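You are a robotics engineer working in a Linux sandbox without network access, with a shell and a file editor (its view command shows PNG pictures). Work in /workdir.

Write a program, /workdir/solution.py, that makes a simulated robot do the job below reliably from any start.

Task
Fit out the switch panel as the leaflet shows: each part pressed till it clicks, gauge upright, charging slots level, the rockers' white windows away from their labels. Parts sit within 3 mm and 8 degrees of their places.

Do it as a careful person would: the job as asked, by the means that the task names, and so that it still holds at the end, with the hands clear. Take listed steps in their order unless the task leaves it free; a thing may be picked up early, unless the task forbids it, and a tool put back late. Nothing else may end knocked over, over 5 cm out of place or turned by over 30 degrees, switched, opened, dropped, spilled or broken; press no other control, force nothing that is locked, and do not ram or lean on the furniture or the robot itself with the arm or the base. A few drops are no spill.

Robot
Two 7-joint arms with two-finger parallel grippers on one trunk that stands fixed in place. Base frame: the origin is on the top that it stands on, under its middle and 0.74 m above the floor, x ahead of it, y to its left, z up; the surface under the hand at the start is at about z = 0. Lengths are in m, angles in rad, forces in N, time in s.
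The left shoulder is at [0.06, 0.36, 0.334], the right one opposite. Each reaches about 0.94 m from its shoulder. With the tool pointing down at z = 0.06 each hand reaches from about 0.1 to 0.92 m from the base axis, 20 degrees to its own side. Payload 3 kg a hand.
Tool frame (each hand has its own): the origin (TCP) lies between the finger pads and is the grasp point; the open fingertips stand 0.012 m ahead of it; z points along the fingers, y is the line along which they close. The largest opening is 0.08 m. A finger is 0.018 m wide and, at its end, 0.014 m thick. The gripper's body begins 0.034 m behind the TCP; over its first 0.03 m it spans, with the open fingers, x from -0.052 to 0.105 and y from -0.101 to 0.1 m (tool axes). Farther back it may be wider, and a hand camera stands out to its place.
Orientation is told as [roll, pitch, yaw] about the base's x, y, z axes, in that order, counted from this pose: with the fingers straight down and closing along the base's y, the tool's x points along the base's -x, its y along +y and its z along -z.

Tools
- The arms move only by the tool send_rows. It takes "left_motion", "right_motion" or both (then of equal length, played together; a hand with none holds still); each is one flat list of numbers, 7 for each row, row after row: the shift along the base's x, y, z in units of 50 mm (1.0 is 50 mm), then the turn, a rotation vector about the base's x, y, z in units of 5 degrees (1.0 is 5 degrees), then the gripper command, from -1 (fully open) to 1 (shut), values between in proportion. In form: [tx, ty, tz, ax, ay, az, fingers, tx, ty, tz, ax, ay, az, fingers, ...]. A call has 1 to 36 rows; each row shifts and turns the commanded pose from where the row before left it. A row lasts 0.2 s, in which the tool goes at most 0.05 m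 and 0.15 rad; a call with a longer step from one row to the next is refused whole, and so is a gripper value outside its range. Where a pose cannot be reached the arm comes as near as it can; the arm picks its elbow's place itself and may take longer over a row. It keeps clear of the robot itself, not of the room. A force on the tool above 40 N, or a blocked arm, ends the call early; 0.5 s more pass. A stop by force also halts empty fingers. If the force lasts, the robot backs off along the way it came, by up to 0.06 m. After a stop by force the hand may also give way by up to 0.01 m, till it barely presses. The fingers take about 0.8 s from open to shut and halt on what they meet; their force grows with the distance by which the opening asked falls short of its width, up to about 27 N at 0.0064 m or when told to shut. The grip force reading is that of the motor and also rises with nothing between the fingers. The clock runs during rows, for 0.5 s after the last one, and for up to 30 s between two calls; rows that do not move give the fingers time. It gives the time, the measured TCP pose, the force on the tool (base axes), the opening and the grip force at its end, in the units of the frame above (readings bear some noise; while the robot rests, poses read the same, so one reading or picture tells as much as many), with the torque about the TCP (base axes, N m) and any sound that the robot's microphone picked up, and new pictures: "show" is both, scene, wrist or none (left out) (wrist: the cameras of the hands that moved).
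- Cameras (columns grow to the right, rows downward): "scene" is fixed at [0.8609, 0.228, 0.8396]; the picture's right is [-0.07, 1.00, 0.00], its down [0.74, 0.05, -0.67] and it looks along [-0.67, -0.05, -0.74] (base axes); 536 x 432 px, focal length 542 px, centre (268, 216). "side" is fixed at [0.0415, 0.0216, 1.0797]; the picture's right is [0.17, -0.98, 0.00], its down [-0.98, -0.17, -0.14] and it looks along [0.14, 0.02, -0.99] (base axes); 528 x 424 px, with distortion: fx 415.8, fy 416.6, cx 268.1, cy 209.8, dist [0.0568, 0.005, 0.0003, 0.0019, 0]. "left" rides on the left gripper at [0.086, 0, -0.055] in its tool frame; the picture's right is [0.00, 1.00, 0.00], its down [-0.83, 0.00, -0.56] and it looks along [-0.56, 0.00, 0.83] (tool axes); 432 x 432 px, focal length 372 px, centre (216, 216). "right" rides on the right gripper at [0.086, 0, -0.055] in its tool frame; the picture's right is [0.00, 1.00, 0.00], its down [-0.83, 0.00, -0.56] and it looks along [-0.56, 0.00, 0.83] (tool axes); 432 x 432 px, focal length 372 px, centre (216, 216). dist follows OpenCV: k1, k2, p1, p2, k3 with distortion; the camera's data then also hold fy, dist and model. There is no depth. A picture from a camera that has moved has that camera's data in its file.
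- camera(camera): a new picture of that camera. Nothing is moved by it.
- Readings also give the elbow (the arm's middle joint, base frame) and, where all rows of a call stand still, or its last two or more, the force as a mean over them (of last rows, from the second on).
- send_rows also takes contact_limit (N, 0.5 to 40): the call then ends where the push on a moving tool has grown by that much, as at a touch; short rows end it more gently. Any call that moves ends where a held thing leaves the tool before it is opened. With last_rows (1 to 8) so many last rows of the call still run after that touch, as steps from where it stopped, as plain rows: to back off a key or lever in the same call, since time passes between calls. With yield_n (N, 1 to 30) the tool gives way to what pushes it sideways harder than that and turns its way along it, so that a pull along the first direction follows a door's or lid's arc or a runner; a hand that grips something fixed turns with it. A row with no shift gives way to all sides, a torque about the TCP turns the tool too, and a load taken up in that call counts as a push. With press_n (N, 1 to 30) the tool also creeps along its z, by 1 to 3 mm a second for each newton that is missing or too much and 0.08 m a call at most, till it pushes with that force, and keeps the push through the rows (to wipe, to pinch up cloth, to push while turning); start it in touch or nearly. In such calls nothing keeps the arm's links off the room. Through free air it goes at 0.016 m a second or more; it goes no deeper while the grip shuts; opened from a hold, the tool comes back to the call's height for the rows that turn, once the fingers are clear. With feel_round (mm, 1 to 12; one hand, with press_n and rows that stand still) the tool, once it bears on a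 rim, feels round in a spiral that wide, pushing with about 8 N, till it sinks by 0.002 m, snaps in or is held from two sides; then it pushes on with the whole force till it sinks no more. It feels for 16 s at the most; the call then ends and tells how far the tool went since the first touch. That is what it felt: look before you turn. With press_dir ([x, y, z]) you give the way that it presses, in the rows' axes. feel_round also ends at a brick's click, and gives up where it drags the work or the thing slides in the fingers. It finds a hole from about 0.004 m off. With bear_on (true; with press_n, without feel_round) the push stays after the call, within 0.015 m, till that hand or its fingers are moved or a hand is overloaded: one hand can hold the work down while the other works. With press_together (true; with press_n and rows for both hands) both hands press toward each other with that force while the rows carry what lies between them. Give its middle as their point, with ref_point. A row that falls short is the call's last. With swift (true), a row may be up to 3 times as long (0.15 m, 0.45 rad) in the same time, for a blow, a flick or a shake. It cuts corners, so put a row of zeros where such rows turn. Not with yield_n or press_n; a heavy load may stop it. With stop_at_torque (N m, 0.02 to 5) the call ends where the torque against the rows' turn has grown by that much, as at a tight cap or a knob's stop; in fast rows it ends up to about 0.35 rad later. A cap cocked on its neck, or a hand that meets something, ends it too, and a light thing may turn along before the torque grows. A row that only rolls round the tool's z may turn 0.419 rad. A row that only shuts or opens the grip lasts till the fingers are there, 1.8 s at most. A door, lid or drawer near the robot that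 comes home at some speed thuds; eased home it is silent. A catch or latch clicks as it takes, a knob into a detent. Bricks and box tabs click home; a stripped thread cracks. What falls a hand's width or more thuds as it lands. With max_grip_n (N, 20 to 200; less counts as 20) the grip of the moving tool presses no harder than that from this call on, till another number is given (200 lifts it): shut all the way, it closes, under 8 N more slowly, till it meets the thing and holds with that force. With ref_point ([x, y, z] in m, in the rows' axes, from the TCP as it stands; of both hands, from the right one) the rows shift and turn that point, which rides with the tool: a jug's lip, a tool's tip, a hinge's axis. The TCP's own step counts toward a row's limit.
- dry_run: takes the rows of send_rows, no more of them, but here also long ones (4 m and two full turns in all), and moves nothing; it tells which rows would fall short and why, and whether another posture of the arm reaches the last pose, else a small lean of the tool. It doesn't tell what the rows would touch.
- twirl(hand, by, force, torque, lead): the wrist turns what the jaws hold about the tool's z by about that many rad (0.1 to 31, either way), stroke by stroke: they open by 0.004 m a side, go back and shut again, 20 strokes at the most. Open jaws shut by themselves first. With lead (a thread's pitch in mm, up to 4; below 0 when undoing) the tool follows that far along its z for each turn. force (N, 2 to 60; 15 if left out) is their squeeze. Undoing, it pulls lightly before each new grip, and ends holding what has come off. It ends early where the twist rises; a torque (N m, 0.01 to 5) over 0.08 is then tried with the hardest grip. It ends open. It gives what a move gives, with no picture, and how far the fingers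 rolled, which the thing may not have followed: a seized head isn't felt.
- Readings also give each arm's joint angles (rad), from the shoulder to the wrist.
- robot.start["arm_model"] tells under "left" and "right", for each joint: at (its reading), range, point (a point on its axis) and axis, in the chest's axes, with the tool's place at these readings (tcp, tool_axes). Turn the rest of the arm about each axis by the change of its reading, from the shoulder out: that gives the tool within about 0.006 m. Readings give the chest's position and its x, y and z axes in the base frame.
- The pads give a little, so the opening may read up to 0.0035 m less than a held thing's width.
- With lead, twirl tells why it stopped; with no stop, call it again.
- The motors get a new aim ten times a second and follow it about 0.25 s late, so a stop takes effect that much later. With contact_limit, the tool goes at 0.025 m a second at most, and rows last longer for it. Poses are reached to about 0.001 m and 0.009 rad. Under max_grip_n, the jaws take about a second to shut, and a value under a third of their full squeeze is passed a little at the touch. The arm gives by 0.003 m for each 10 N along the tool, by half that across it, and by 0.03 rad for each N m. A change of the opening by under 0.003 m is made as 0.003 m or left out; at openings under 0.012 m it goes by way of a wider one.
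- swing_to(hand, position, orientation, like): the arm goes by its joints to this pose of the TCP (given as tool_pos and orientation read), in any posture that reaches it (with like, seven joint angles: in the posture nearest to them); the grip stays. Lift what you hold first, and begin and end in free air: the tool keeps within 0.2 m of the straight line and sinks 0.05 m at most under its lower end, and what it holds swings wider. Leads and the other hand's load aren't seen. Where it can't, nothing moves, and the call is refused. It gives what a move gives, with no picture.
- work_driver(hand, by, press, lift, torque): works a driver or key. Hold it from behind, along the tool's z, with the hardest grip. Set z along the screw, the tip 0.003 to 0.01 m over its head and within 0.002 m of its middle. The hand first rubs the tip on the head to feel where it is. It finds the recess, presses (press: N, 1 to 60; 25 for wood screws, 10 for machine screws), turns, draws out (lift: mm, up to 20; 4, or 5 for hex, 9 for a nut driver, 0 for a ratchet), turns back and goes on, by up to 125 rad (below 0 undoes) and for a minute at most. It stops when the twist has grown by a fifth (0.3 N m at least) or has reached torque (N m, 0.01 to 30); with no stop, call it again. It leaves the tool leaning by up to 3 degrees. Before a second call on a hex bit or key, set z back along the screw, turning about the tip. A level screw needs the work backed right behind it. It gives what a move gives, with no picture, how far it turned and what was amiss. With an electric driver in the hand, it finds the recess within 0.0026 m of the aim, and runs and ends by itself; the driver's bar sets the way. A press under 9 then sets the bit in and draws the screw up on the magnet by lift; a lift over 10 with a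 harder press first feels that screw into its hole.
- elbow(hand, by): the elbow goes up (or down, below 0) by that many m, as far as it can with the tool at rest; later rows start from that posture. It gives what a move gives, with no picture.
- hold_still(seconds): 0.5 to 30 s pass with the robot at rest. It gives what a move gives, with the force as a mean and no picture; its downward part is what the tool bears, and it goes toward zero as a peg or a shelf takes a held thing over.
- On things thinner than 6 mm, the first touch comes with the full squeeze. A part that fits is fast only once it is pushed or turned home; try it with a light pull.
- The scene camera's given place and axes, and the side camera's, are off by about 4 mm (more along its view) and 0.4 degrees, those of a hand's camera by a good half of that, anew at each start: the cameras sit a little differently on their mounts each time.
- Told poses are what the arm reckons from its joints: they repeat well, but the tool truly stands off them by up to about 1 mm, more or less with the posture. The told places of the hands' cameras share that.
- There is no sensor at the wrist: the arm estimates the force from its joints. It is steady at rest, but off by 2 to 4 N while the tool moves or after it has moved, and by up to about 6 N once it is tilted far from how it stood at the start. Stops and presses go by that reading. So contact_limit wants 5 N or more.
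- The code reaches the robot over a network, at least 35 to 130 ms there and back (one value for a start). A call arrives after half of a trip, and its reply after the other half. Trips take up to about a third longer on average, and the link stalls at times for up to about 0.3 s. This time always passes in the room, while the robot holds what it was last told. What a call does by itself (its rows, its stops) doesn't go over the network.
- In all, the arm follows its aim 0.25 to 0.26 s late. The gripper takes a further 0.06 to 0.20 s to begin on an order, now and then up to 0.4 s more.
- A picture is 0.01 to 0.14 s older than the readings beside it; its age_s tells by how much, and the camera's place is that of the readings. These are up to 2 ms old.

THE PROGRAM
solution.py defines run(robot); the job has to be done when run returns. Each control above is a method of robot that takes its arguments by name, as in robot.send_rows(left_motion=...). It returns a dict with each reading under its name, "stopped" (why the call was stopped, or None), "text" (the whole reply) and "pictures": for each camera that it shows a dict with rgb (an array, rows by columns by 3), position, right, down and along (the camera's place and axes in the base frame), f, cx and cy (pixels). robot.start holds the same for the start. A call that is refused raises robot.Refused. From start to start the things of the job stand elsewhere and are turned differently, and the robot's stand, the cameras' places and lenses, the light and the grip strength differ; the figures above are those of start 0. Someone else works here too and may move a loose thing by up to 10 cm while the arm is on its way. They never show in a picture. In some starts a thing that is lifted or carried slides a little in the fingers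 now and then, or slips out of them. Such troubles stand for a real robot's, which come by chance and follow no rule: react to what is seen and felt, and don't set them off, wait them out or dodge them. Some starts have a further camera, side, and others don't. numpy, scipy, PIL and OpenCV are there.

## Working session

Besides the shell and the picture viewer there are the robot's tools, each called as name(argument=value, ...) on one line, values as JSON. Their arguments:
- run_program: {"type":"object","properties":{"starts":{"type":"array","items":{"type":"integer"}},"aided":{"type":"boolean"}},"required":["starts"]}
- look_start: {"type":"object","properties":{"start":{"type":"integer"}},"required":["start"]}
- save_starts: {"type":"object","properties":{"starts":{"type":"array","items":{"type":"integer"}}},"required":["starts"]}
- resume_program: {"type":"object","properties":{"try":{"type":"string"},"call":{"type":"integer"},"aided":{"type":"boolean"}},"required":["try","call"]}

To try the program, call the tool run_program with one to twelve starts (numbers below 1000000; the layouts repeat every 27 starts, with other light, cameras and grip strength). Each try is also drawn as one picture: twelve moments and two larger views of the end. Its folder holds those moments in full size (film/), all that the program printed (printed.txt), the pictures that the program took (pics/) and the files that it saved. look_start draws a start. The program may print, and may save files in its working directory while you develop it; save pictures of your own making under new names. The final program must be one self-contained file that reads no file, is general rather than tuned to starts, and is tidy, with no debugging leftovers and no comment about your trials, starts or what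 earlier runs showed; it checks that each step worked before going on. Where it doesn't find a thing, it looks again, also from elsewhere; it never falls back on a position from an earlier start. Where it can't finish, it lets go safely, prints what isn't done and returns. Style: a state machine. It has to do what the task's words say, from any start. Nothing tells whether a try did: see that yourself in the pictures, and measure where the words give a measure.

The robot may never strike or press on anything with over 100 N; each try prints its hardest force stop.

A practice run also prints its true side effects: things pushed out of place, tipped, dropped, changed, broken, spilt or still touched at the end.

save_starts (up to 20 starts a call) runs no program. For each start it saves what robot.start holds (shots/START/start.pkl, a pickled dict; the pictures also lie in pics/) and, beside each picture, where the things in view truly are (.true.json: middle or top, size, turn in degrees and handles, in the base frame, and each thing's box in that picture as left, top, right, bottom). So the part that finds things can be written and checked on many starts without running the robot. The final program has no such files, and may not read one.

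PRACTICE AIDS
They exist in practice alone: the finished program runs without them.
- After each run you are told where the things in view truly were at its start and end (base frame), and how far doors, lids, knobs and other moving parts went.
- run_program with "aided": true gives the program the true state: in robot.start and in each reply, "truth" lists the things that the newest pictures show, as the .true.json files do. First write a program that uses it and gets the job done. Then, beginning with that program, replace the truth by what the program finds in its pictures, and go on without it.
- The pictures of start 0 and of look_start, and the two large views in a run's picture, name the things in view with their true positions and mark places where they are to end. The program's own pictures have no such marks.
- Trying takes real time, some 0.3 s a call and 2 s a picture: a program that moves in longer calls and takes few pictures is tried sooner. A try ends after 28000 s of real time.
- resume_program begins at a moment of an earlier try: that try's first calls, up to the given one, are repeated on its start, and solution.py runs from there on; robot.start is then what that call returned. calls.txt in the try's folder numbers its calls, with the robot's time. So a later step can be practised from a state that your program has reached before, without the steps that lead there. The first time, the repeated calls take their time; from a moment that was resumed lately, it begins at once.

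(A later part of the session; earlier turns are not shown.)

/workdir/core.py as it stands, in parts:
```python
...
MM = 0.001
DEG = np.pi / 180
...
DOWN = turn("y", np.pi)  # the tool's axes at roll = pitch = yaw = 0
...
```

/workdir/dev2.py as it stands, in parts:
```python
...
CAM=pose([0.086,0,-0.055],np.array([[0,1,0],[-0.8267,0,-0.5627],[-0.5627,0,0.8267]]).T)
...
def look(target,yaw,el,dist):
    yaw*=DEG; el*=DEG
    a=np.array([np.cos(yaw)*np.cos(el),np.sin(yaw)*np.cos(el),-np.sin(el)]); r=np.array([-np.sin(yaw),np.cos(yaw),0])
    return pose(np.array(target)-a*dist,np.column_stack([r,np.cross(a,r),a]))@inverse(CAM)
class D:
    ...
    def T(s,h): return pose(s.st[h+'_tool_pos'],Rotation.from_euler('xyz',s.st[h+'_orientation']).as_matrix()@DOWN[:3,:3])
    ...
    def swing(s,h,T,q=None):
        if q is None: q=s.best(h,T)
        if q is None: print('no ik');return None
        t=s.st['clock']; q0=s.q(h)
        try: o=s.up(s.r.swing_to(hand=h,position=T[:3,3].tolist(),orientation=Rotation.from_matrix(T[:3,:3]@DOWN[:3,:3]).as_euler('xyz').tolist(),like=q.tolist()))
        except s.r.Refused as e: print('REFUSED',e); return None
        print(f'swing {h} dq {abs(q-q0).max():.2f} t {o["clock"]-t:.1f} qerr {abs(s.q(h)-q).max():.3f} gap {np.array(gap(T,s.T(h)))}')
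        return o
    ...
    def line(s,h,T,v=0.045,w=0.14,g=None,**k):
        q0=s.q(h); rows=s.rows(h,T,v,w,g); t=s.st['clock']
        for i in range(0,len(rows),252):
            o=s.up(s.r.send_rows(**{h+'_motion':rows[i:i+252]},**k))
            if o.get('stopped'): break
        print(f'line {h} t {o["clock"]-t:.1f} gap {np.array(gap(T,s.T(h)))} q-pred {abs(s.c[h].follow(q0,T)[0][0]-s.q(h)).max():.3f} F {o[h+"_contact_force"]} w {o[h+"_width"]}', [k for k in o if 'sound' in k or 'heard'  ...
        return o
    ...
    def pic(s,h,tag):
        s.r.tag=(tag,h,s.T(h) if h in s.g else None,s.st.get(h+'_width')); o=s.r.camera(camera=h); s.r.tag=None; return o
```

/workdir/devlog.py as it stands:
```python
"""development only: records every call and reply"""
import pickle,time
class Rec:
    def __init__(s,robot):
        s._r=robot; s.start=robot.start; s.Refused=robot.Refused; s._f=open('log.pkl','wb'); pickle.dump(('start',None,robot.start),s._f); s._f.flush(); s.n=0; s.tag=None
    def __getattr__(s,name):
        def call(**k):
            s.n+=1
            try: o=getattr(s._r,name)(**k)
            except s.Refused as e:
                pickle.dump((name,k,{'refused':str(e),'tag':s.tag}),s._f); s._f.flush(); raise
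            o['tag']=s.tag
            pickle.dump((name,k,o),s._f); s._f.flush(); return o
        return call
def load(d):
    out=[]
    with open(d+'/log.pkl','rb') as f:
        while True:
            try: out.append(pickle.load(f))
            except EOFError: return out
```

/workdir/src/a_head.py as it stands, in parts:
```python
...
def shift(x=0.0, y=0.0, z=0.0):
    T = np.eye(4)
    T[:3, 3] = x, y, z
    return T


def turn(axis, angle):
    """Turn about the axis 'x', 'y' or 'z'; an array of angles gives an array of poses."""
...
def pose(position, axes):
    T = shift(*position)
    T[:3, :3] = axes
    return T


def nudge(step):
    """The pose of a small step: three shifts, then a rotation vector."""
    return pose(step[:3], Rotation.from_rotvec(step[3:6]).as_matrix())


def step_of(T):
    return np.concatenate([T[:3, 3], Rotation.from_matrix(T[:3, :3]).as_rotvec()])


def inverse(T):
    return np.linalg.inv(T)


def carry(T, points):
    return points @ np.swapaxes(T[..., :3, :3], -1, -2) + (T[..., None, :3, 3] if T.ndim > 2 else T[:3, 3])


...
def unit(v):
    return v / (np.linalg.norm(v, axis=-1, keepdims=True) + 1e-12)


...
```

View /workdir/v/a.png

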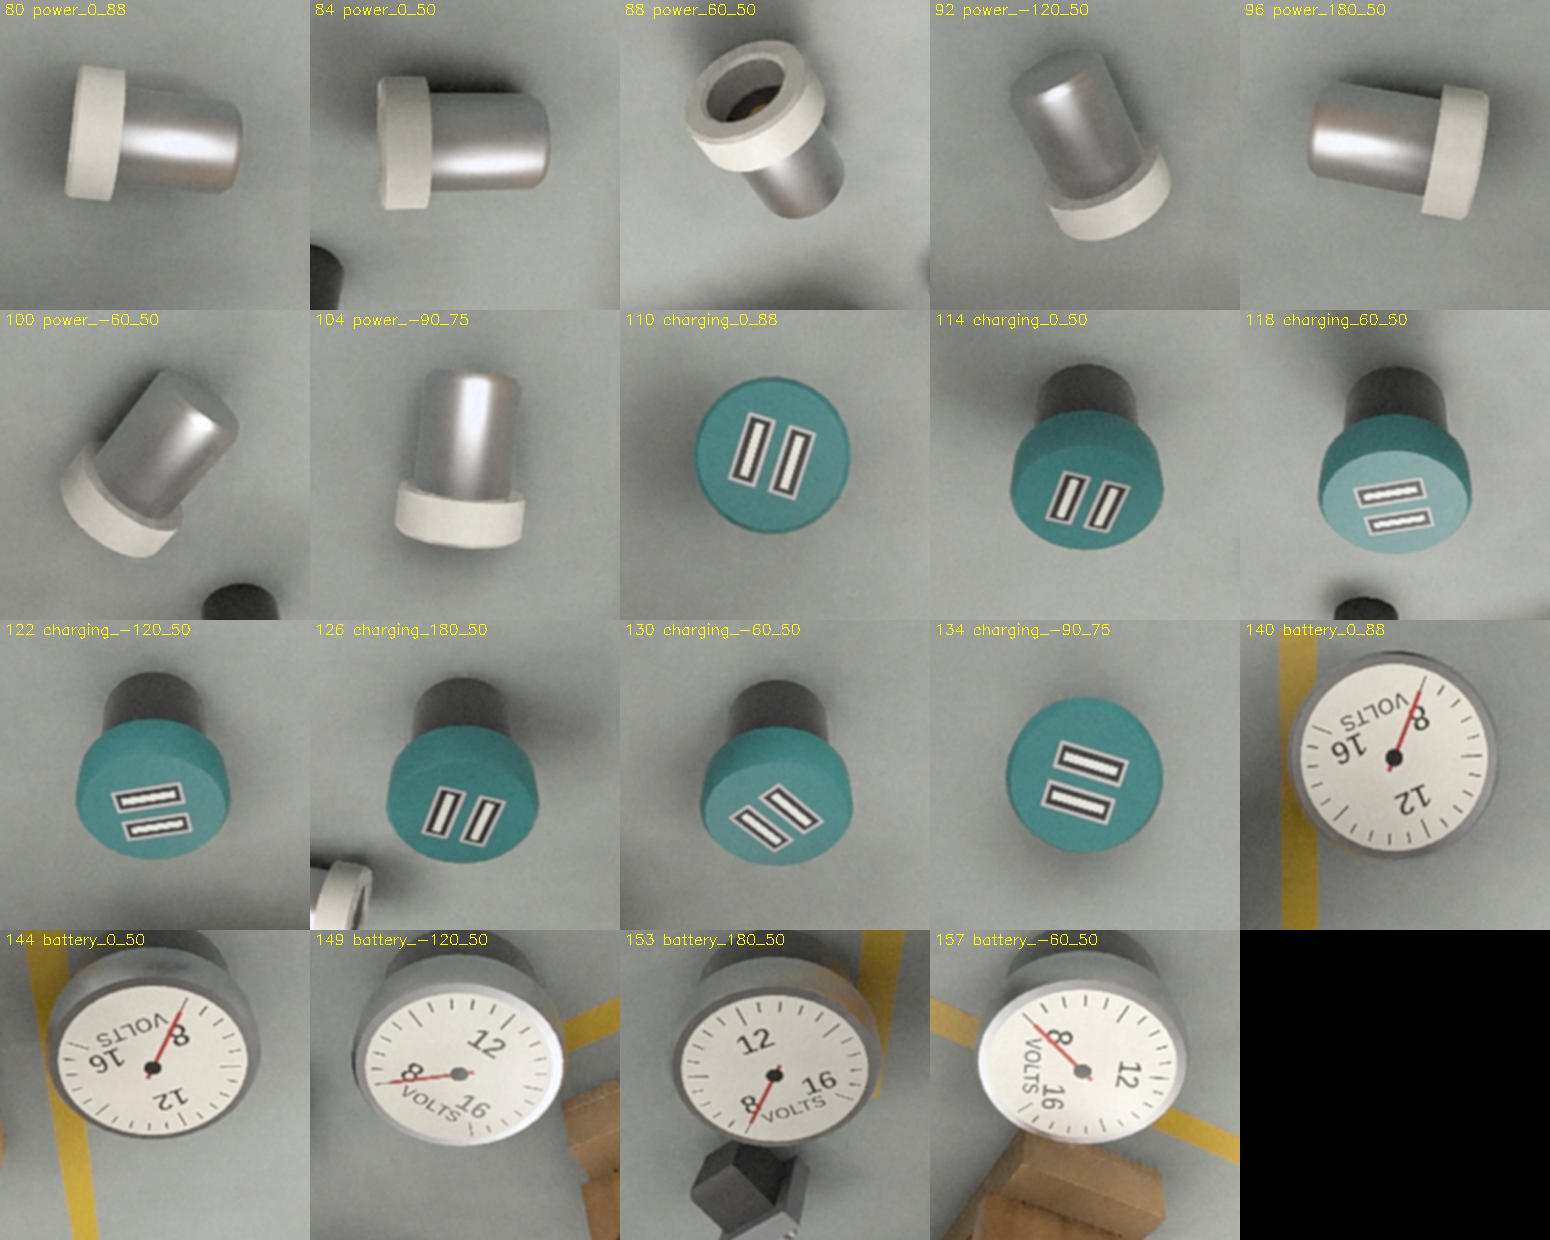

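```bash
cd /workdir; python3 - <<'E'
from devlog import load
from dev2 import *
L=load('runs/005_start0')
for i,(n,k,o) in enumerate(L):
    if n=='camera' and i%3==0:
        p=list(o['pictures'].values())[0]; C=pose(p['position'],np.column_stack([p['right'],p['down'],p['along']]))
        print(i,o['tag'][1],step_of(inverse(CAM)@inverse(o['tag'][2])@C)*1000,p['age_s'])
E
cat > src/b_shapes.py <<'E'
# ====================================================================================== shapes

class Solid:
    """A convex piece through rings (z, half x, half y) or (z, radius), given in mm."""

    def __init__(self, paint, rings, at=(0, 0)):
        self.paint, self.round = paint, len(rings[0]) == 2
        if self.round:
            angles = np.linspace(0, 2 * np.pi, 40, endpoint=False)
            outline = np.column_stack([np.cos(angles), np.sin(angles)]) * 1.002
        else:
            outline = np.array([[1, -1], [1, 1], [-1, 1], [-1, -1]])
        self.rings = MM * np.array([np.column_stack([outline * ring[1:] + at, np.full(len(outline), ring[0])]) for ring in rings])
        self.flat = len(rings) == 1
        following = np.roll(self.rings, -1, 1)
        self.walls = unit(np.cross(following[:-1] - self.rings[:-1], self.rings[1:] - self.rings[:-1]))
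        self.normals = np.vstack([self.walls.reshape(-1, 3), [0, 0, -1], [0, 0, 1]])
        self.offsets = (self.normals * np.vstack([self.rings[:-1].reshape(-1, 3), self.rings[0, 0], self.rings[-1, 0]])).sum(1)

    def edges(self, spacing):
        """Rows of point, direction and the normals of the two faces that meet there."""
        count = self.rings.shape[1]
        up = np.tile([0.0, 0, 1], (1, count, 1))
        faces = np.concatenate([up, up] if self.flat else [-up, self.walls, up])
        lines = [(ring[i], ring[(i + 1) % count], faces[k, i], faces[k + 1, i]) for k, ring in enumerate(self.rings) for i in range(count)]
        lines += [(self.rings[k, i], self.rings[k + 1, i], wall[i - 1], wall[i]) for k, wall in enumerate(self.walls) for i in range(count)]
        return np.array([[*(a + share * (b - a)), *unit(b - a), *one, *other]
                         for a, b, one, other in lines for share in spread(np.linalg.norm(b - a), spacing)])

    def skin(self, spacing):
        """Rows of point and normal, evenly spread over the surface."""
        rows = []
        for lower, upper, wall in zip(self.rings, self.rings[1:], self.walls):
            corners = np.linalg.norm(np.roll(lower, -1, 0) - lower, axis=1).cumsum()
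            for rise in spread(np.linalg.norm(upper[0] - lower[0]), spacing):
                ring = lower + rise * (upper - lower)
                place = np.interp(spread(corners[-1], spacing) * corners[-1], np.r_[0, corners], np.arange(len(ring) + 1))
                index, share = place.astype(int), place[:, None] % 1
                rows.append(np.hstack([ring[index] * (1 - share) + np.roll(ring, -1, 0)[index] * share, wall[index]]))
        for ring, sign in [(self.rings[-1], 1)] + ([] if self.flat else [(self.rings[0], -1)]):
            low, size = ring.min(0), np.ptp(ring, axis=0)
            shares = np.array(list(itertools.product(spread(size[0], spacing), spread(size[1], spacing), [0])))
            points = (low + shares * size)[(np.hypot(*(shares[:, :2] - 0.5).T) < 0.5) | (not self.round)]
            rows.append(np.hstack([points, np.tile([0, 0, sign], (len(points), 1))]))
        return np.vstack(rows)

    def hides(self, points, eye):
        """Which of the points lie behind this piece, seen from the eye."""
        if self.flat:
            low, high = self.rings[0].min(0), self.rings[0].max(0)
            inside = np.linalg.norm((points - (low + high) / 2)[:, :2] / (high - low)[:2], ord=2 if self.round else np.inf, axis=1) < 0.5
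            return inside & (points[:, 2] < low[2] - 0.01 * MM) & (points[:, 2] > low[2] - 0.2 * MM)
        rate = (eye - points) @ self.normals.T
        with np.errstate(divide="ignore", invalid="ignore"):
            reach = (self.offsets - 0.1 * MM - points @ self.normals.T) / rate
        return np.maximum(np.where(rate < 0, reach, 0).max(1), 0) < np.minimum(np.where(rate >= 0, reach, 1).min(1), 1)


def spread(length, spacing):
    count = max(1, round(length / spacing))
    return (np.arange(count) + 0.5) / count


class Shape:
    """Convex pieces and flat markings, sampled for matching against pictures and for clearance."""

    def __init__(self, *solids, spacing=1.5 * MM):
        self.solids = solids
        edges, skins = [solid.edges(spacing) for solid in solids], [solid.skin(2 * spacing) for solid in solids]
        self.edges, self.skin = np.vstack(edges), np.vstack(skins)
        self.skin_paints = np.repeat([PAINTS.index(solid.paint) for solid in solids], [len(skin) for skin in skins])
        self.patch = (2 * spacing) ** 2
        bend = (self.edges[:, 6:9] * self.edges[:, 9:12]).sum(1)
        self.sharp = (bend < 0.2) | np.repeat([solid.flat for solid in solids], [len(edge) for edge in edges])
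        self.corners = np.vstack([solid.rings.reshape(-1, 3) for solid in solids])
        self.cloud = np.vstack([self.corners] + [skin[:, :3] for skin, solid in zip(skins, solids) if not solid.flat])
        self.middle = (self.corners.min(0) + self.corners.max(0)) / 2
        self.radius = np.linalg.norm(self.corners - self.middle, axis=1).max()

    def hides(self, points, eye):
        return np.any([solid.hides(points, eye) for solid in self.solids], 0)

    def outline(self, eye):
        """Points and directions of the edges that show from the eye."""
        towards = eye - self.edges[:, :3]
        one, other = (self.edges[:, 6:9] * towards).sum(1) > 0, (self.edges[:, 9:12] * towards).sum(1) > 0
        edges = self.edges[(one != other) | (one & self.sharp)]
        edges = edges[~self.hides(edges[:, :3], eye)]
        return edges[:, :3], edges[:, 3:6]

    def face(self, eye):
        """Surface points that show from the eye, their paints and their areas as seen."""
        slant = (self.skin[:, 3:] * unit(eye - self.skin[:, :3])).sum(1)
        shown = np.flatnonzero(slant > 0.1)
        shown = shown[~self.hides(self.skin[shown, :3], eye)]
        return self.skin[shown, :3], self.skin_paints[shown], slant[shown] * self.patch


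E
cat > t7.py <<'E'
import numpy as np, cv2, pickle
from devlog import load
from dev2 import *
L=load('runs/005_start0')
# ortho views for hand measurement
def ortho(i,c,z,half,res=0.0001,yaw=0):
    p=list(L[i][2]['pictures'].values())[0]; R=np.array([p['right'],p['down'],p['along']])
    g=np.arange(-half[0],half[0],res);g2=np.arange(half[1],-half[1],-res);X,Y=np.meshgrid(g,g2)
    P=np.stack([c[0]+X*np.cos(yaw)-Y*np.sin(yaw),c[1]+X*np.sin(yaw)+Y*np.cos(yaw),0*X+z],-1); Q=(P-p['position'])@R.T
    uv=(Q[...,:2]/Q[...,2:]*p['f']+[p['cx']-.5,p['cy']-.5]).astype(np.float32)
    return cv2.remap(p['rgb'][:,:,::-1].copy(),uv[...,0],uv[...,1],cv2.INTER_CUBIC)
im=ortho(12,(0.352,0.154),0.051,(0.14,0.085),0.0002,179*DEG)
for x in range(0,1400,50): cv2.line(im,(x,0),(x,849),(255,255,255) if x!=700 else (0,0,255),1)
for y in range(25,850,50): cv2.line(im,(0,y),(1399,y),(255,255,255) if y!=425 else (0,0,255),1)
cv2.imwrite('v/a.png',im)
E
python3 t7.py
```

```text
12 right [ 0.4089 -0.0454  0.2667  0.0202 -0.4911 -0.7051] 0.052
24 right [-0.9083 -0.4071  0.745  -3.5572 -1.5362 -1.5342] 0.029
36 right [ 0.5907  0.0909  0.3913  0.3855 -1.3557 -1.3883] 0.022
48 right [-0.2872 -0.9856  0.6296 -1.578  -0.6557 -1.2087] 0.023
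63 right [-0.3345  0.0763 -0.1486 -1.2156  0.6292  0.1254] 0.047
84 left [ 0.0643 -0.0975 -0.1723 -1.0389 -1.6065 -0.0219] 0.051
96 left [-0.2566  0.7734  0.4777  2.0982  1.3133  0.4957] 0.037
114 left [ 0.6213  0.0161 -0.3696 -0.2911 -0.0796 -0.8489] 0.026
126 left [-0.3735  1.      1.1107  2.9849 -0.2797 -0.2724] 0.029
144 left [ 0.209  -0.1555  0.0981 -1.2157  1.122  -0.5985] 0.029
153 left [-0.4567  0.6587  0.8648  1.583   0.1144 -1.5289] 0.03
```

View /workdir/v/a.png

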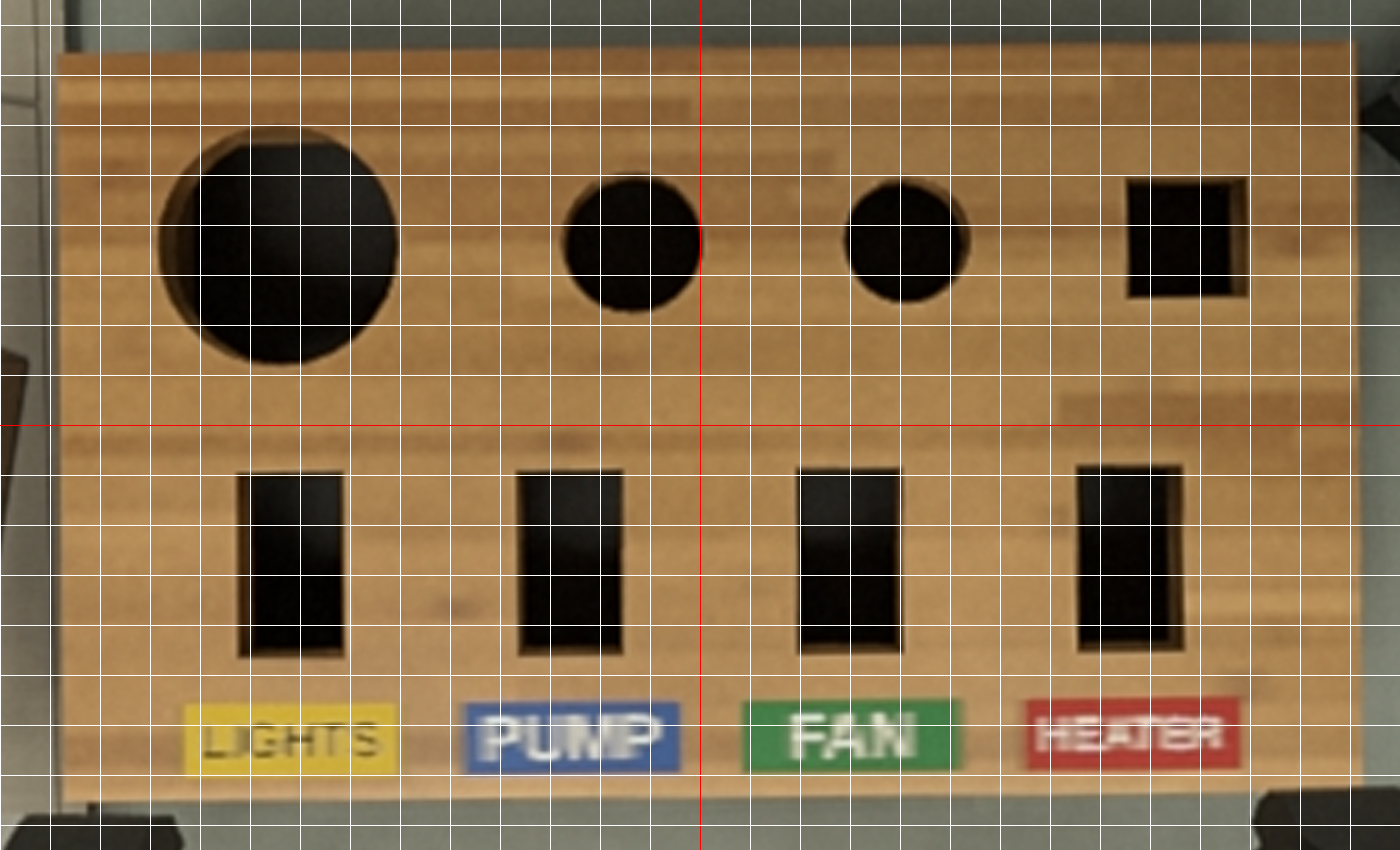

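```bash
cd /workdir; cat > src/d_view.py <<'E'
# ==================================================================================== pictures

def sample(image, uv, border=cv2.BORDER_REPLICATE):
    """The image's values at pixel places of any shape (..., 2)."""
    flat = uv.reshape(-1, 2).astype(np.float32)
    grid = np.resize(flat, (-(-len(flat) // 1024), 1024, 2))
    values = cv2.remap(image, grid, None, cv2.INTER_LINEAR, borderMode=border)
    return values.reshape(grid.size // 2, -1)[:len(flat)].reshape(uv.shape[:-1] + image.shape[2:])


class Camera:
    """What is learned about one hand's camera: how it truly sits and how it renders the bench."""

    def __init__(self):
        self.mount = np.eye(4)
        self.bench_colour = None


class View:
    """A picture from a hand's camera."""

    def __init__(self, picture, camera, opening):
        self.camera, self.opening = camera, opening
        self.focal = np.array([picture["f"], picture.get("fy", picture["f"])])
        self.centre = np.array([picture["cx"], picture["cy"]]) - 0.5
        self.rgb = picture["rgb"].astype(np.float32)
        if picture.get("dist") is not None:
            K = np.array([[self.focal[0], 0, self.centre[0]], [0, self.focal[1], self.centre[1]], [0, 0, 1]])
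            self.rgb = cv2.undistort(self.rgb, K, np.array(picture["dist"], float))
        axes = np.column_stack([picture["right"], picture["down"], picture["along"]])
        self.told = pose(picture["position"], Rotation.from_matrix(axes).as_matrix())
        self.tool = self.told @ inverse(CAMERA_MOUNT)
        self.size = np.array(self.rgb.shape[1::-1])
        self.smooth = cv2.GaussianBlur(self.rgb, (0, 0), 0.7)

    @property
    def pose(self):
        return self.told @ self.camera.mount

    def pixels(self, points):
        """Pixel places of points given in the camera's frame."""
        return points[..., :2] / np.maximum(points[..., 2:], 1e-3) * self.focal + self.centre

    def shows(self, uv, border=4):
        return ((uv > border) & (uv < self.size - 1 - border)).all(-1)

    def edge_points(self, shape, C, hidden):
        """A shape's visible edge points, their pixels and their normals; C is its pose in the camera."""
        points, directions = shape.outline(inverse(C)[:3, 3])
        uv = self.pixels(carry(C, points))
        along = self.pixels(carry(C, points + MM * directions)) - uv
        normals = unit(along)[:, ::-1] * [1, -1]
        lengths = np.linalg.norm(along, axis=1)
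        keep = self.shows(uv) & (lengths > 0.3 * np.median(lengths))
        keep[keep] = ~hidden(carry(C, points[keep]))
        return points[keep], uv[keep], normals[keep]

    def nearest_edges(self, uv, normals, reach):
        """How far along its normal the picture's edge lies from each pixel place, and how strong it is."""
        steps = np.arange(-reach - 1, reach + 1.01, 0.5)
        across = normals[:, ::-1] * [1, -1]
        places = uv[:, None, None] + steps[:, None, None] * normals[:, None, None] + np.array([-1, 0, 1])[:, None] * across[:, None, None]
        profile = sample(self.smooth, places).mean(2)
        slope = np.linalg.norm(profile[:, 2:] - profile[:, :-2], axis=2)
        before, middle, after = slope[:, :-2], slope[:, 1:-1], slope[:, 2:]
        peaks = np.where((middle >= before) & (middle > after), middle, 0)
        best = (np.sqrt(peaks) * np.exp(-0.5 * (steps[2:-2] / reach) ** 2)).argmax(1)
        before, middle, after, strength = (values[np.arange(len(uv)), best] for values in (before, middle, after, peaks))
        between_steps = np.clip(0.5 * (before - after) / np.minimum(before - 2 * middle + after, -1e-6), -0.5, 0.5)
        return steps[2:-2][best] + 0.5 * between_steps, strength


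@dataclass
class Sighting:
    """A shape in a view. `place` turns the unknowns of a fit into the shape's pose in the camera's frame."""
    view: View
    shape: Shape
    place: object
    hidden: object = lambda points: np.zeros(len(points), bool)


def refine(sightings, sigmas, reaches=(4, 3, 2, 2, 1.5), start=None):
    """Fit the unknowns (expected: 0, give or take sigmas) so that the shapes' edges lie on the pictures' edges.

    Gives the unknowns and, for each sighting, the share of its edge points that found their edge.
    """
    sigmas = np.asarray(sigmas, float)
    x = np.zeros(len(sigmas)) if start is None else np.array(start, float)
    shares = np.zeros(len(sightings))
    for reach in reaches:
        rows, misses, weights, owners = [], [], [], []
        for index, s in enumerate(sightings):
            C = s.place(x)
            points, uv, normals = s.view.edge_points(s.shape, C, s.hidden)
            if len(points) < 8:
                continue
            miss, strength = s.view.nearest_edges(uv, normals, reach)
            moved = np.array([s.place(x + 1e-5 * change) for change in np.eye(len(x))])
            rows.append(((s.view.pixels(carry(moved, points)) - uv) * normals).sum(2).T / 1e-5)
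            misses.append(miss)
            weights.append(strength ** 2 / (strength ** 2 + 8.0 ** 2) * min(1, 120 / len(points)))
            owners.append(np.full(len(points), index))
            shares[index] = np.mean((abs(miss) < 1) & (strength > 3))
        if not rows:
            break
        J, miss, weight = np.vstack(rows), np.concatenate(misses), np.concatenate(weights)
        step = np.zeros(len(x))
        for _ in range(5):
            w = weight / (1 + ((miss - J @ step) / (0.3 * reach)) ** 2) ** 2 / 0.6 ** 2
            step = np.linalg.solve(J.T @ (J * w[:, None]) + np.diag(sigmas ** -2), J.T @ (w * miss) - x / sigmas ** 2)
        x += step
    return x, shares


E
cat > src/b2_parts.py <<'E'
PAINTS = ["bench", "black", "grey", "white", "metal", "teal", "red", "green", "blue", "yellow", "wood"]
CAMERA_MOUNT = shift(0.086, 0, -0.055) @ turn("y", -34.25 * DEG) @ turn("z", 90 * DEG)
E
cat > build.sh <<'E'
cd /workdir; cat src/a_head.py src/b_shapes.py src/b2_parts.py $(ls src/[c-y]_*.py | sort) > core.py; python3 -c "import core"
E
sh build.sh
cat > meas.py <<'E'
from dev2 import *
from devlog import load
def overlay(view,shape,C,hidden=lambda p:np.zeros(len(p),bool),sz=200,sc=3,col=(0,0,255)):
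    pts,uv,n=view.edge_points(shape,C,hidden)
    c=view.pixels(carry(C,shape.middle[None]))[0]; c=np.clip(c,sz/2,432-sz/2).round(); 
    im=cv2.getRectSubPix(view.rgb[:,:,::-1].copy(),(sz,sz),(c[0]-.5,c[1]-.5)); im=(255*(im/255).clip(0,1)**0.7).astype(np.uint8)
    im=cv2.resize(im,None,fx=sc,fy=sc,interpolation=cv2.INTER_CUBIC)
    for p in (uv-c+sz/2+.5)*sc-.5: cv2.circle(im,(int(p[0]*8),int(p[1]*8)),8,col,-1,cv2.LINE_AA,3)
    return im
def grid(ims,cols,f):
    ims=list(ims)
    while len(ims)%cols: ims.append(np.zeros_like(ims[0]))
    cv2.imwrite(f,np.vstack([np.hstack(ims[i:i+cols]) for i in range(0,len(ims),cols)]))
def fitdims(make,dims,views,T0,sig=[2e-3]*3+[0.05]*3,rounds=4,reach0=(8,6,4,3),fixed=(),vs=[5e-4]*3+[2e-3]*3):
    """joint fit of dims, object pose, and per-view pose error"""
    names=[k for k in dims if k not in fixed]; n=len(views)
    x=np.zeros(6+6*n); sg=np.r_[sig,vs*n]
    def S(shape): return [Sighting(v,shape,lambda x,i=i,v=v: inverse(v.pose@nudge(x[6+6*i:12+6*i]))@T0@nudge(x[:6])) for i,v in enumerate(views)]
    x,sh=refine(S(make(dims)),sg,reach0)
    for r in range(rounds):
        reach=[4,3,2,1.5,1.5,1.5][r]
        shape=make(dims); rows=[];ms=[];ws=[]
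        alts=[make({**dims,k:dims[k]+0.01}) for k in names]
        for s in S(shape):
            C=s.place(x); pts,uv,nr=s.view.edge_points(shape,C,s.hidden)
            m,st=s.view.nearest_edges(uv,nr,reach)
            moved=np.array([s.place(x+1e-5*c) for c in np.eye(len(x))])
            J=((s.view.pixels(carry(moved,pts))-uv)*nr).sum(2).T/1e-5
            Jd=[]
            for a in alts:
                d,i=cKDTree(a.edges[:,:3]+1e-3*a.edges[:,3:6]).query(pts+1e-3*shape.edges[cKDTree(shape.edges[:,:3]).query(pts)[1],3:6])
                j=((s.view.pixels(carry(C,a.edges[i,:3]))-uv)*nr).sum(1)/0.01; j[d>3e-5]=0; Jd.append(j)
            rows.append(np.hstack([J,np.array(Jd).T])); ms.append(m); ws.append(st**2/(st**2+64))
        J=np.vstack(rows);m=np.concatenate(ms);w0=np.concatenate(ws); sgg=np.r_[sg,[1.0]*len(names)]; xx=np.r_[x,np.zeros(len(names))]; step=np.zeros(len(xx))
        for _ in range(6):
            w=w0/(1+((m-J@step)/(0.3*reach))**2)**2/0.6**2
            H=J.T@(J*w[:,None])+np.diag(sgg**-2.); step=np.linalg.solve(H,J.T@(w*m)-xx/sgg**2)
        x=x+step[:len(x)]; dims={**dims,**{k:dims[k]+v for k,v in zip(names,step[len(x):])}}
    sd=np.sqrt(np.diag(np.linalg.inv(H)))[len(x):]
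    print({k:f'{dims[k]:.2f}({e:.2f})' for k,e in zip(names,sd)},'rms',np.sqrt(np.average((m-J@step)**2,weights=w)))
    return dims,x,S(make(dims))
def getviews(L,pre,cam=None):
    out=[]
    for n,k,o in L:
        if n=='camera' and o['tag'] and o['tag'][0].startswith(pre):
            v=View(list(o['pictures'].values())[0],cam or Camera(),o['tag'][3]); v.rtool=o['tag'][2]; v.tag=o['tag'][0]; v.truth={t['name']:t for t in o.get('truth',[])}; out.append(v)
    return out
E
cat > t8.py <<'E'
from meas import *
L=load('runs/005_start0')
print(CAMERA_MOUNT,CAM)
def panel(d):
    return Shape(Solid('wood',[(-51,d['hx'],d['hy']),(0,d['hx'],d['hy'])]),
      Solid('black',[(0.05,d['rg'])],(d['xg'],d['yg'])),Solid('black',[(0.05,d['rc'])],(d['xc'],d['yc'])),Solid('black',[(0.05,d['rp'])],(d['xp'],d['yp'])),
      Solid('black',[(0.05,d['sd'],d['sd'])],(d['xd'],d['yd'])),
      *[Solid('black',[(0.05,d['ax'],d['ay'])],(d[f'x{i}'],d['yr'])) for i in range(4)],
      *[Solid('red',[(0.05,d['lx'],d['ly'])],(d[f'x{i}'],d['yl'])) for i in range(4)],spacing=0.003)
d=dict(hx=130,hy=75,rg=24,xg=-86,yg=36,rc=14,xc=-15.5,yc=36,rp=12.5,xp=39.5,yp=36,sd=12,xd=95.5,yd=36,ax=10.5,ay=18.5,x0=-84,x1=-28,x2=28,x3=84,yr=-28,lx=21.5,ly=7,yl=-63)
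V=getviews(L,'panel')
T0=shift(0.352,0.154,0.051)@turn('z',179.3*DEG)
d,x,S=fitdims(panel,d,V,T0,sig=[2e-3,2e-3,1e-5,1e-5,1e-5,0.02],vs=[3e-3]*3+[6e-3]*3,rounds=5,fixed=('hx',))
print(x[:6]);
for v,e in zip(V,x[6:].reshape(-1,6)): print(v.tag,e*1000, step_of(inverse(v.rtool@CAMERA_MOUNT)@v.pose@nudge(e))*1000)
grid([overlay(s.view,s.shape,s.place(x),sz=432,sc=1.2) for s in S[4:]],3,'v/a.png')
E
python3 t8.py
```

```text
[[ 0.     -0.8266 -0.5628  0.086 ]
 [ 1.      0.      0.      0.    ]
 [ 0.     -0.5628  0.8266 -0.055 ]
 [ 0.      0.      0.      1.    ]] [[ 0.     -0.8267 -0.5627  0.086 ]
 [ 1.      0.      0.      0.    ]
 [ 0.     -0.5627  0.8267 -0.055 ]
 [ 0.      0.      0.      1.    ]]
{'hy': '74.95(0.02)', 'rg': '24.13(0.02)', 'xg': '-86.07(0.04)', 'yg': '36.07(0.04)', 'rc': '14.13(0.02)', 'xc': '-15.06(0.04)', 'yc': '36.07(0.04)', 'rp': '12.66(0.02)', 'xp': '39.94(0.04)', 'yp': '36.09(0.04)', 'sd': '12.13(0.02)', 'xd': '96.01(0.04)', 'yd': '36.11(0.04)', 'ax': '10.62(0.01)', 'ay': '18.63(0.02)', 'x0': '-84.04(0.04)', 'x1': '-28.04(0.04)', 'x2': '27.94(0.04)', 'x3': '83.99(0.04)', 'yr': '-27.97(0.03)', 'lx': '21.76(0.03)', 'ly': '7.23(0.01)', 'yl': '-63.04(0.02)'} rms 0.143087375545246
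[ 0.0009  0.0004 -0.     -0.      0.      0.0038]
panel_0_88 [-0.209   0.8339 -0.3626  2.953  -4.4825 -1.2722] [-0.8949  0.3465 -0.2078  1.4237 -4.6941 -1.9707]
panel_90_88 [-0.3678  0.6781 -0.1844  1.5336 -1.6142 -1.1275] [ 0.0416  0.633   0.0823  1.7023 -2.1057 -1.8323]
panel_180_70 [-0.5102  0.6111 -0.1489 -1.7022 -2.1212 -0.2554] [-0.1299  1.4777  0.3763  0.1798 -1.9404 -0.3181]
panel_90_56 [-0.8894  0.6067 -0.2563  1.7391  0.1456  0.5687] [-0.4615  0.6105 -0.2182  2.0742 -0.4128 -0.0679]
panel_0_56 [-0.5808  0.5471 -0.4354  2.1144 -2.8766 -0.6574] [-1.4876  0.1393  0.3068 -1.2957 -4.4154 -2.1852]
panel_-60_65 [-0.4263  0.4172 -0.3597 -0.0777 -5.7611 -1.2902] [-1.3384  1.1351  0.2523  0.2649 -4.4836 -0.5816]
panel_0_80 [-0.6746  0.5246 -0.3718  1.5892 -3.3346 -0.624 ] [-1.295   0.0849 -0.1098  0.1152 -3.533  -1.6354]
panel_120_56 [-0.2523  0.4801 -0.6623  1.4583  0.9851  0.7683] [ 0.34    0.5716 -0.271   1.9927 -0.3717 -0.6189]
panel_60_80 [ 0.0021  0.58   -0.41    0.4775 -3.1207 -0.6735] [ 0.169  -0.0656  0.21   -0.377  -4.2509 -2.1261]
panel_150_56 [-0.4075  0.7202 -0.065  -0.2764 -1.0747  0.8255] [ 0.103   1.1157  0.4428  0.3869 -1.6756 -0.5997]
```

View /workdir/v/a.png

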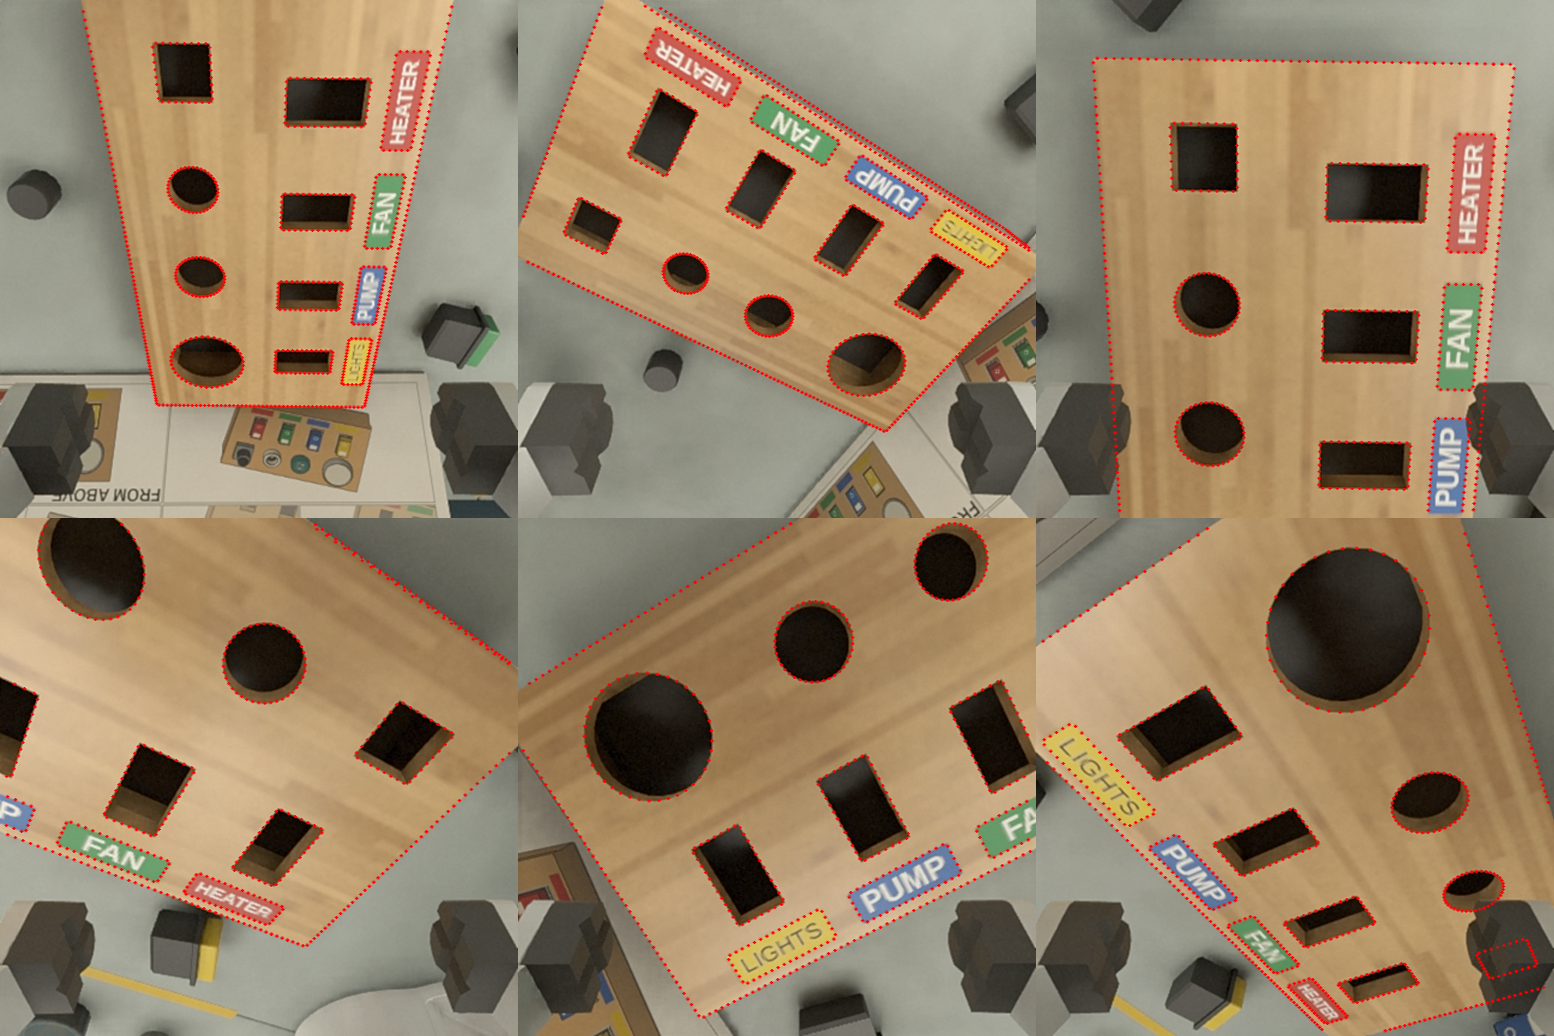

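```bash
cd /workdir; cat > solution.py <<'E'
import sys
sys.path.insert(0,'/workdir')
from dev2 import *
def run(robot):
    d=D(robot)
    TT={t['name']:t for t in robot.start['truth']}
    park={'left':shift(0.35,0.6,0.4)@DOWN,'right':shift(0.35,-0.6,0.4)@DOWN}
    for h in park: d.line(h,shift(0,0,0.1)@d.T(h)); d.swing(h,park[h])
    def views(h,name,c,lst):
        for yaw,el,dist in lst:
            T=look(c,yaw,el,dist)
            if d.swing(h,shift(0,0,0.08)@T) is None: continue
            d.line(h,T); d.pic(h,f'{name}_{yaw}_{el}'); d.line(h,shift(0,0,0.08)@T)
    h='right'
    d.swing(h,shift(0.35,0,0.3)@DOWN)
    for n,t in [('red rocker switch','red'),('dimmer unit','dimmer'),('battery gauge','battery'),('charging outlet','charging'),('dimmer knob','knob')]:
        d.swing(h,shift(*TT[n]['centre'][:2],0.25)@DOWN)
        TT.update({t['name']:t for t in d.pic(h,'x')['truth']})
        c=np.array(TT[n]['centre']); 
        L=[(0,88,.15),(0,35,.19),(50,35,.19),(100,40,.18),(150,50,.17),(200,55,.17),(-50,35,.19),(-90,45,.18)]
        if t in('charging','knob'): L=L[1:4]
        views(h,t,c,L)
E
```

```text
(no output)
```

run_program(starts=[13], aided=true)

```text
start 13: the program ran to its end; ended at 124 s after 97 calls; force stops 0; side effects: none; picture: runs/008_start13/film.png
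truly, at the start (base frame, m): switch panel middle [0.27, -0.015, 0.026], turned -90.0 degrees; battery gauge middle [0.274, -0.23, 0.02], turned -9.0 degrees; charging outlet middle [0.442, -0.14, 0.021], turned 82.0 degrees; power outlet middle [0.448, -0.224, 0.015], turned -106.0 degrees; dimmer unit middle [0.433, 0.047, 0.016], turned 107.0 degrees; dimmer knob middle [0.148, -0.252, 0.01], turned -44.0 degrees; yellow rocker switch middle [0.236, 0.248, 0.012], turned 102.0 degrees; blue rocker switch middle [0.124, 0.087, 0.012], turned 20.0 degrees; green rocker switch middle [0.391, 0.173, 0.012], turned 104.0 degrees; red rocker switch middle [0.444, -0.034, 0.012], turned 116.0 degrees; leaflet middle [0.599, -0.015, 0.133], turned -90.0 degrees; red hose tail middle [0.381, 0.44, 0.031], turned -90.0 degrees; strainer bowl middle [0.3, 0.355, 0.028], turned -90.0 degrees; yellow hose tail middle [0.327, 0.44, 0.031], turned -90.0 degrees; hose tail holder middle [0.3, 0.44, 0.01], turned -90.0 degrees; blue hose tail middle [0.273, 0.44, 0.031], turned -90.0 degrees
truly, at the end (base frame, m): switch panel middle [0.27, -0.015, 0.026], turned -90.0 degrees; battery gauge middle [0.274, -0.23, 0.02], turned -9.0 degrees; charging outlet middle [0.442, -0.14, 0.021], turned 82.0 degrees; power outlet middle [0.448, -0.224, 0.015], turned -106.0 degrees; dimmer unit middle [0.433, 0.047, 0.016], turned 107.0 degrees; dimmer knob middle [0.148, -0.252, 0.01], turned -44.0 degrees; yellow rocker switch middle [0.236, 0.248, 0.012], turned 102.0 degrees; blue rocker switch middle [0.124, 0.087, 0.012], turned 20.0 degrees; green rocker switch middle [0.391, 0.173, 0.012], turned 104.0 degrees; red rocker switch middle [0.444, -0.034, 0.012], turned 116.0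 degrees; leaflet middle [0.605, -0.015, 0.133], turned -90.0 degrees; rack upright middle [0.267, -0.378, 0.058], turned -90.0 degrees; rack upright middle [0.267, -0.43, 0.058], turned -90.0 degrees; rack back board middle [0.39, -0.495, 0.049], turned -90.0 degrees; upright holder middle [0.26, -0.43, 0.012], turned -90.0 degrees; back board holder middle [0.39, -0.495, 0.012], turned -90.0 degrees
6] w 0.08 []
swing right dq 1.60 t 3.0 qerr 0.216 gap [0.0005 0.0043]
line right t 0.9 gap [0.001  0.0079] q-pred 0.019 F [-1.4, 0.8, 1.4] w 0.08 []
line right t 1.1 gap [0.0009 0.0027] q-pred 0.004 F [0.0, 1.3, 1.7] w 0.08 []
swing right dq 1.28 t 2.4 qerr 0.056 gap [0.0006 0.0031]
line right t 1.0 gap [0.0009 0.0076] q-pred 0.019 F [-0.8, -0.1, 1.0] w 0.08 []
line right t 1.0 gap [0.0002 0.0077] q-pred 0.015 F [-0.3, 0.3, 0.7] w 0.08 []
swing right dq 0.59 t 1.5 qerr 0.061 gap [0.0003 0.0058]
line right t 1.0 gap [0.0008 0.006 ] q-pred 0.025 F [-0.4, 1.0, 1.7] w 0.08 []
line right t 1.0 gap [0.0007 0.0028] q-pred 0.017 F [-1.5, 1.0, 1.0] w 0.08 []
swing right dq 0.74 t 1.8 qerr 0.027 gap [0.0003 0.0045]
line right t 1.0 gap [0.0009 0.0069] q-pred 0.017 F [0.3, 1.5, 1.3] w 0.08 []
line right t 1.3 gap [0.0007 0.0041] q-pred 0.019 F [-0.3, 1.3, 1.2] w 0.08 []
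swing right dq 4.59 t 7.0 qerr 0.033 gap [0.0003 0.004 ]
line right t 0.9 gap [0.0006 0.0066] q-pred 0.016 F [0.5, 0.8, 2.0] w 0.08 []
line right t 1.1 gap [0.0008 0.0069] q-pred 0.012 F [-0.5, 1.4, 0.3] w 0.08 []
swing right dq 0.94 t 1.9 qerr 0.041 gap [0.0008 0.0024]
line right t 1.0 gap [0.0018 0.0059] q-pred 0.007 F [-0.2, 1.0, 1.8] w 0.08 []
line right t 1.0 gap [0.0016 0.007 ] q-pred 0.010 F [-0.6, 1.2, 0.5] w 0.08 []
no ik
swing right dq 1.64 t 3.1 qerr 0.016 gap [0.0005 0.0021]
line right t 0.9 gap [0.0011 0.005 ] q-pred 0.028 F [-0.3, 1.0, 1.0] w 0.08 []
line right t 1.0 gap [0.0007 0.0063] q-pred 0.030 F [-0.5, 1.1, 1.0] w 0.08 []
no ik
no ik
no ik
no ik
no ik
no ik
swing right dq 3.47 t 5.5 qerr 0.060 gap [0.0003 0.0051]
line right t 1.6 gap [0.0004 0.0078] q-pred 0.573 F [-1.1, 1.2, 2.1] w 0.08 []
line right t 1.2 gap [0.0002 0.0033] q-pred 0.004 F [-0.7, 2.0, -0.3] w 0.08 []
swing right dq 3.94 t 6.1 qerr 0.041 gap [0.0005 0.0049]
swing right dq 0.57 t 1.6 qerr 0.009 gap [0.0008 0.005 ]
line right t 1.0 gap [0.0014 0.0043] q-pred 0.096 F [-0.4, 1.9, 1.2] w 0.08 []
line right t 1.2 gap [0.0011 0.0064] q-pred 0.101 F [0.7, 0.5, 0.6] w 0.08 []
swing right dq 2.09 t 3.5 qerr 0.039 gap [0.0007 0.0031]
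line right t 1.1 gap [0.0009 0.0074] q-pred 0.072 F [-0.7, 1.0, 1.7] w 0.08 []
line right t 1.2 gap [0.0009 0.01  ] q-pred 0.137 F [-0.9, 0.5, 0.5] w 0.08 []
swing right dq 0.84 t 1.9 qerr 0.017 gap [0.0003 0.0031]
line right t 1.0 gap [0.0008 0.007 ] q-pred 0.019 F [-0.6, 1.2, 2.4] w 0.08 []
line right t 1.0 gap [0.0008 0.0099] q-pred 0.015 F [-0.5, 0.7, -0.5] w 0.08 []
no ik
no ik
no ik
no ik
```

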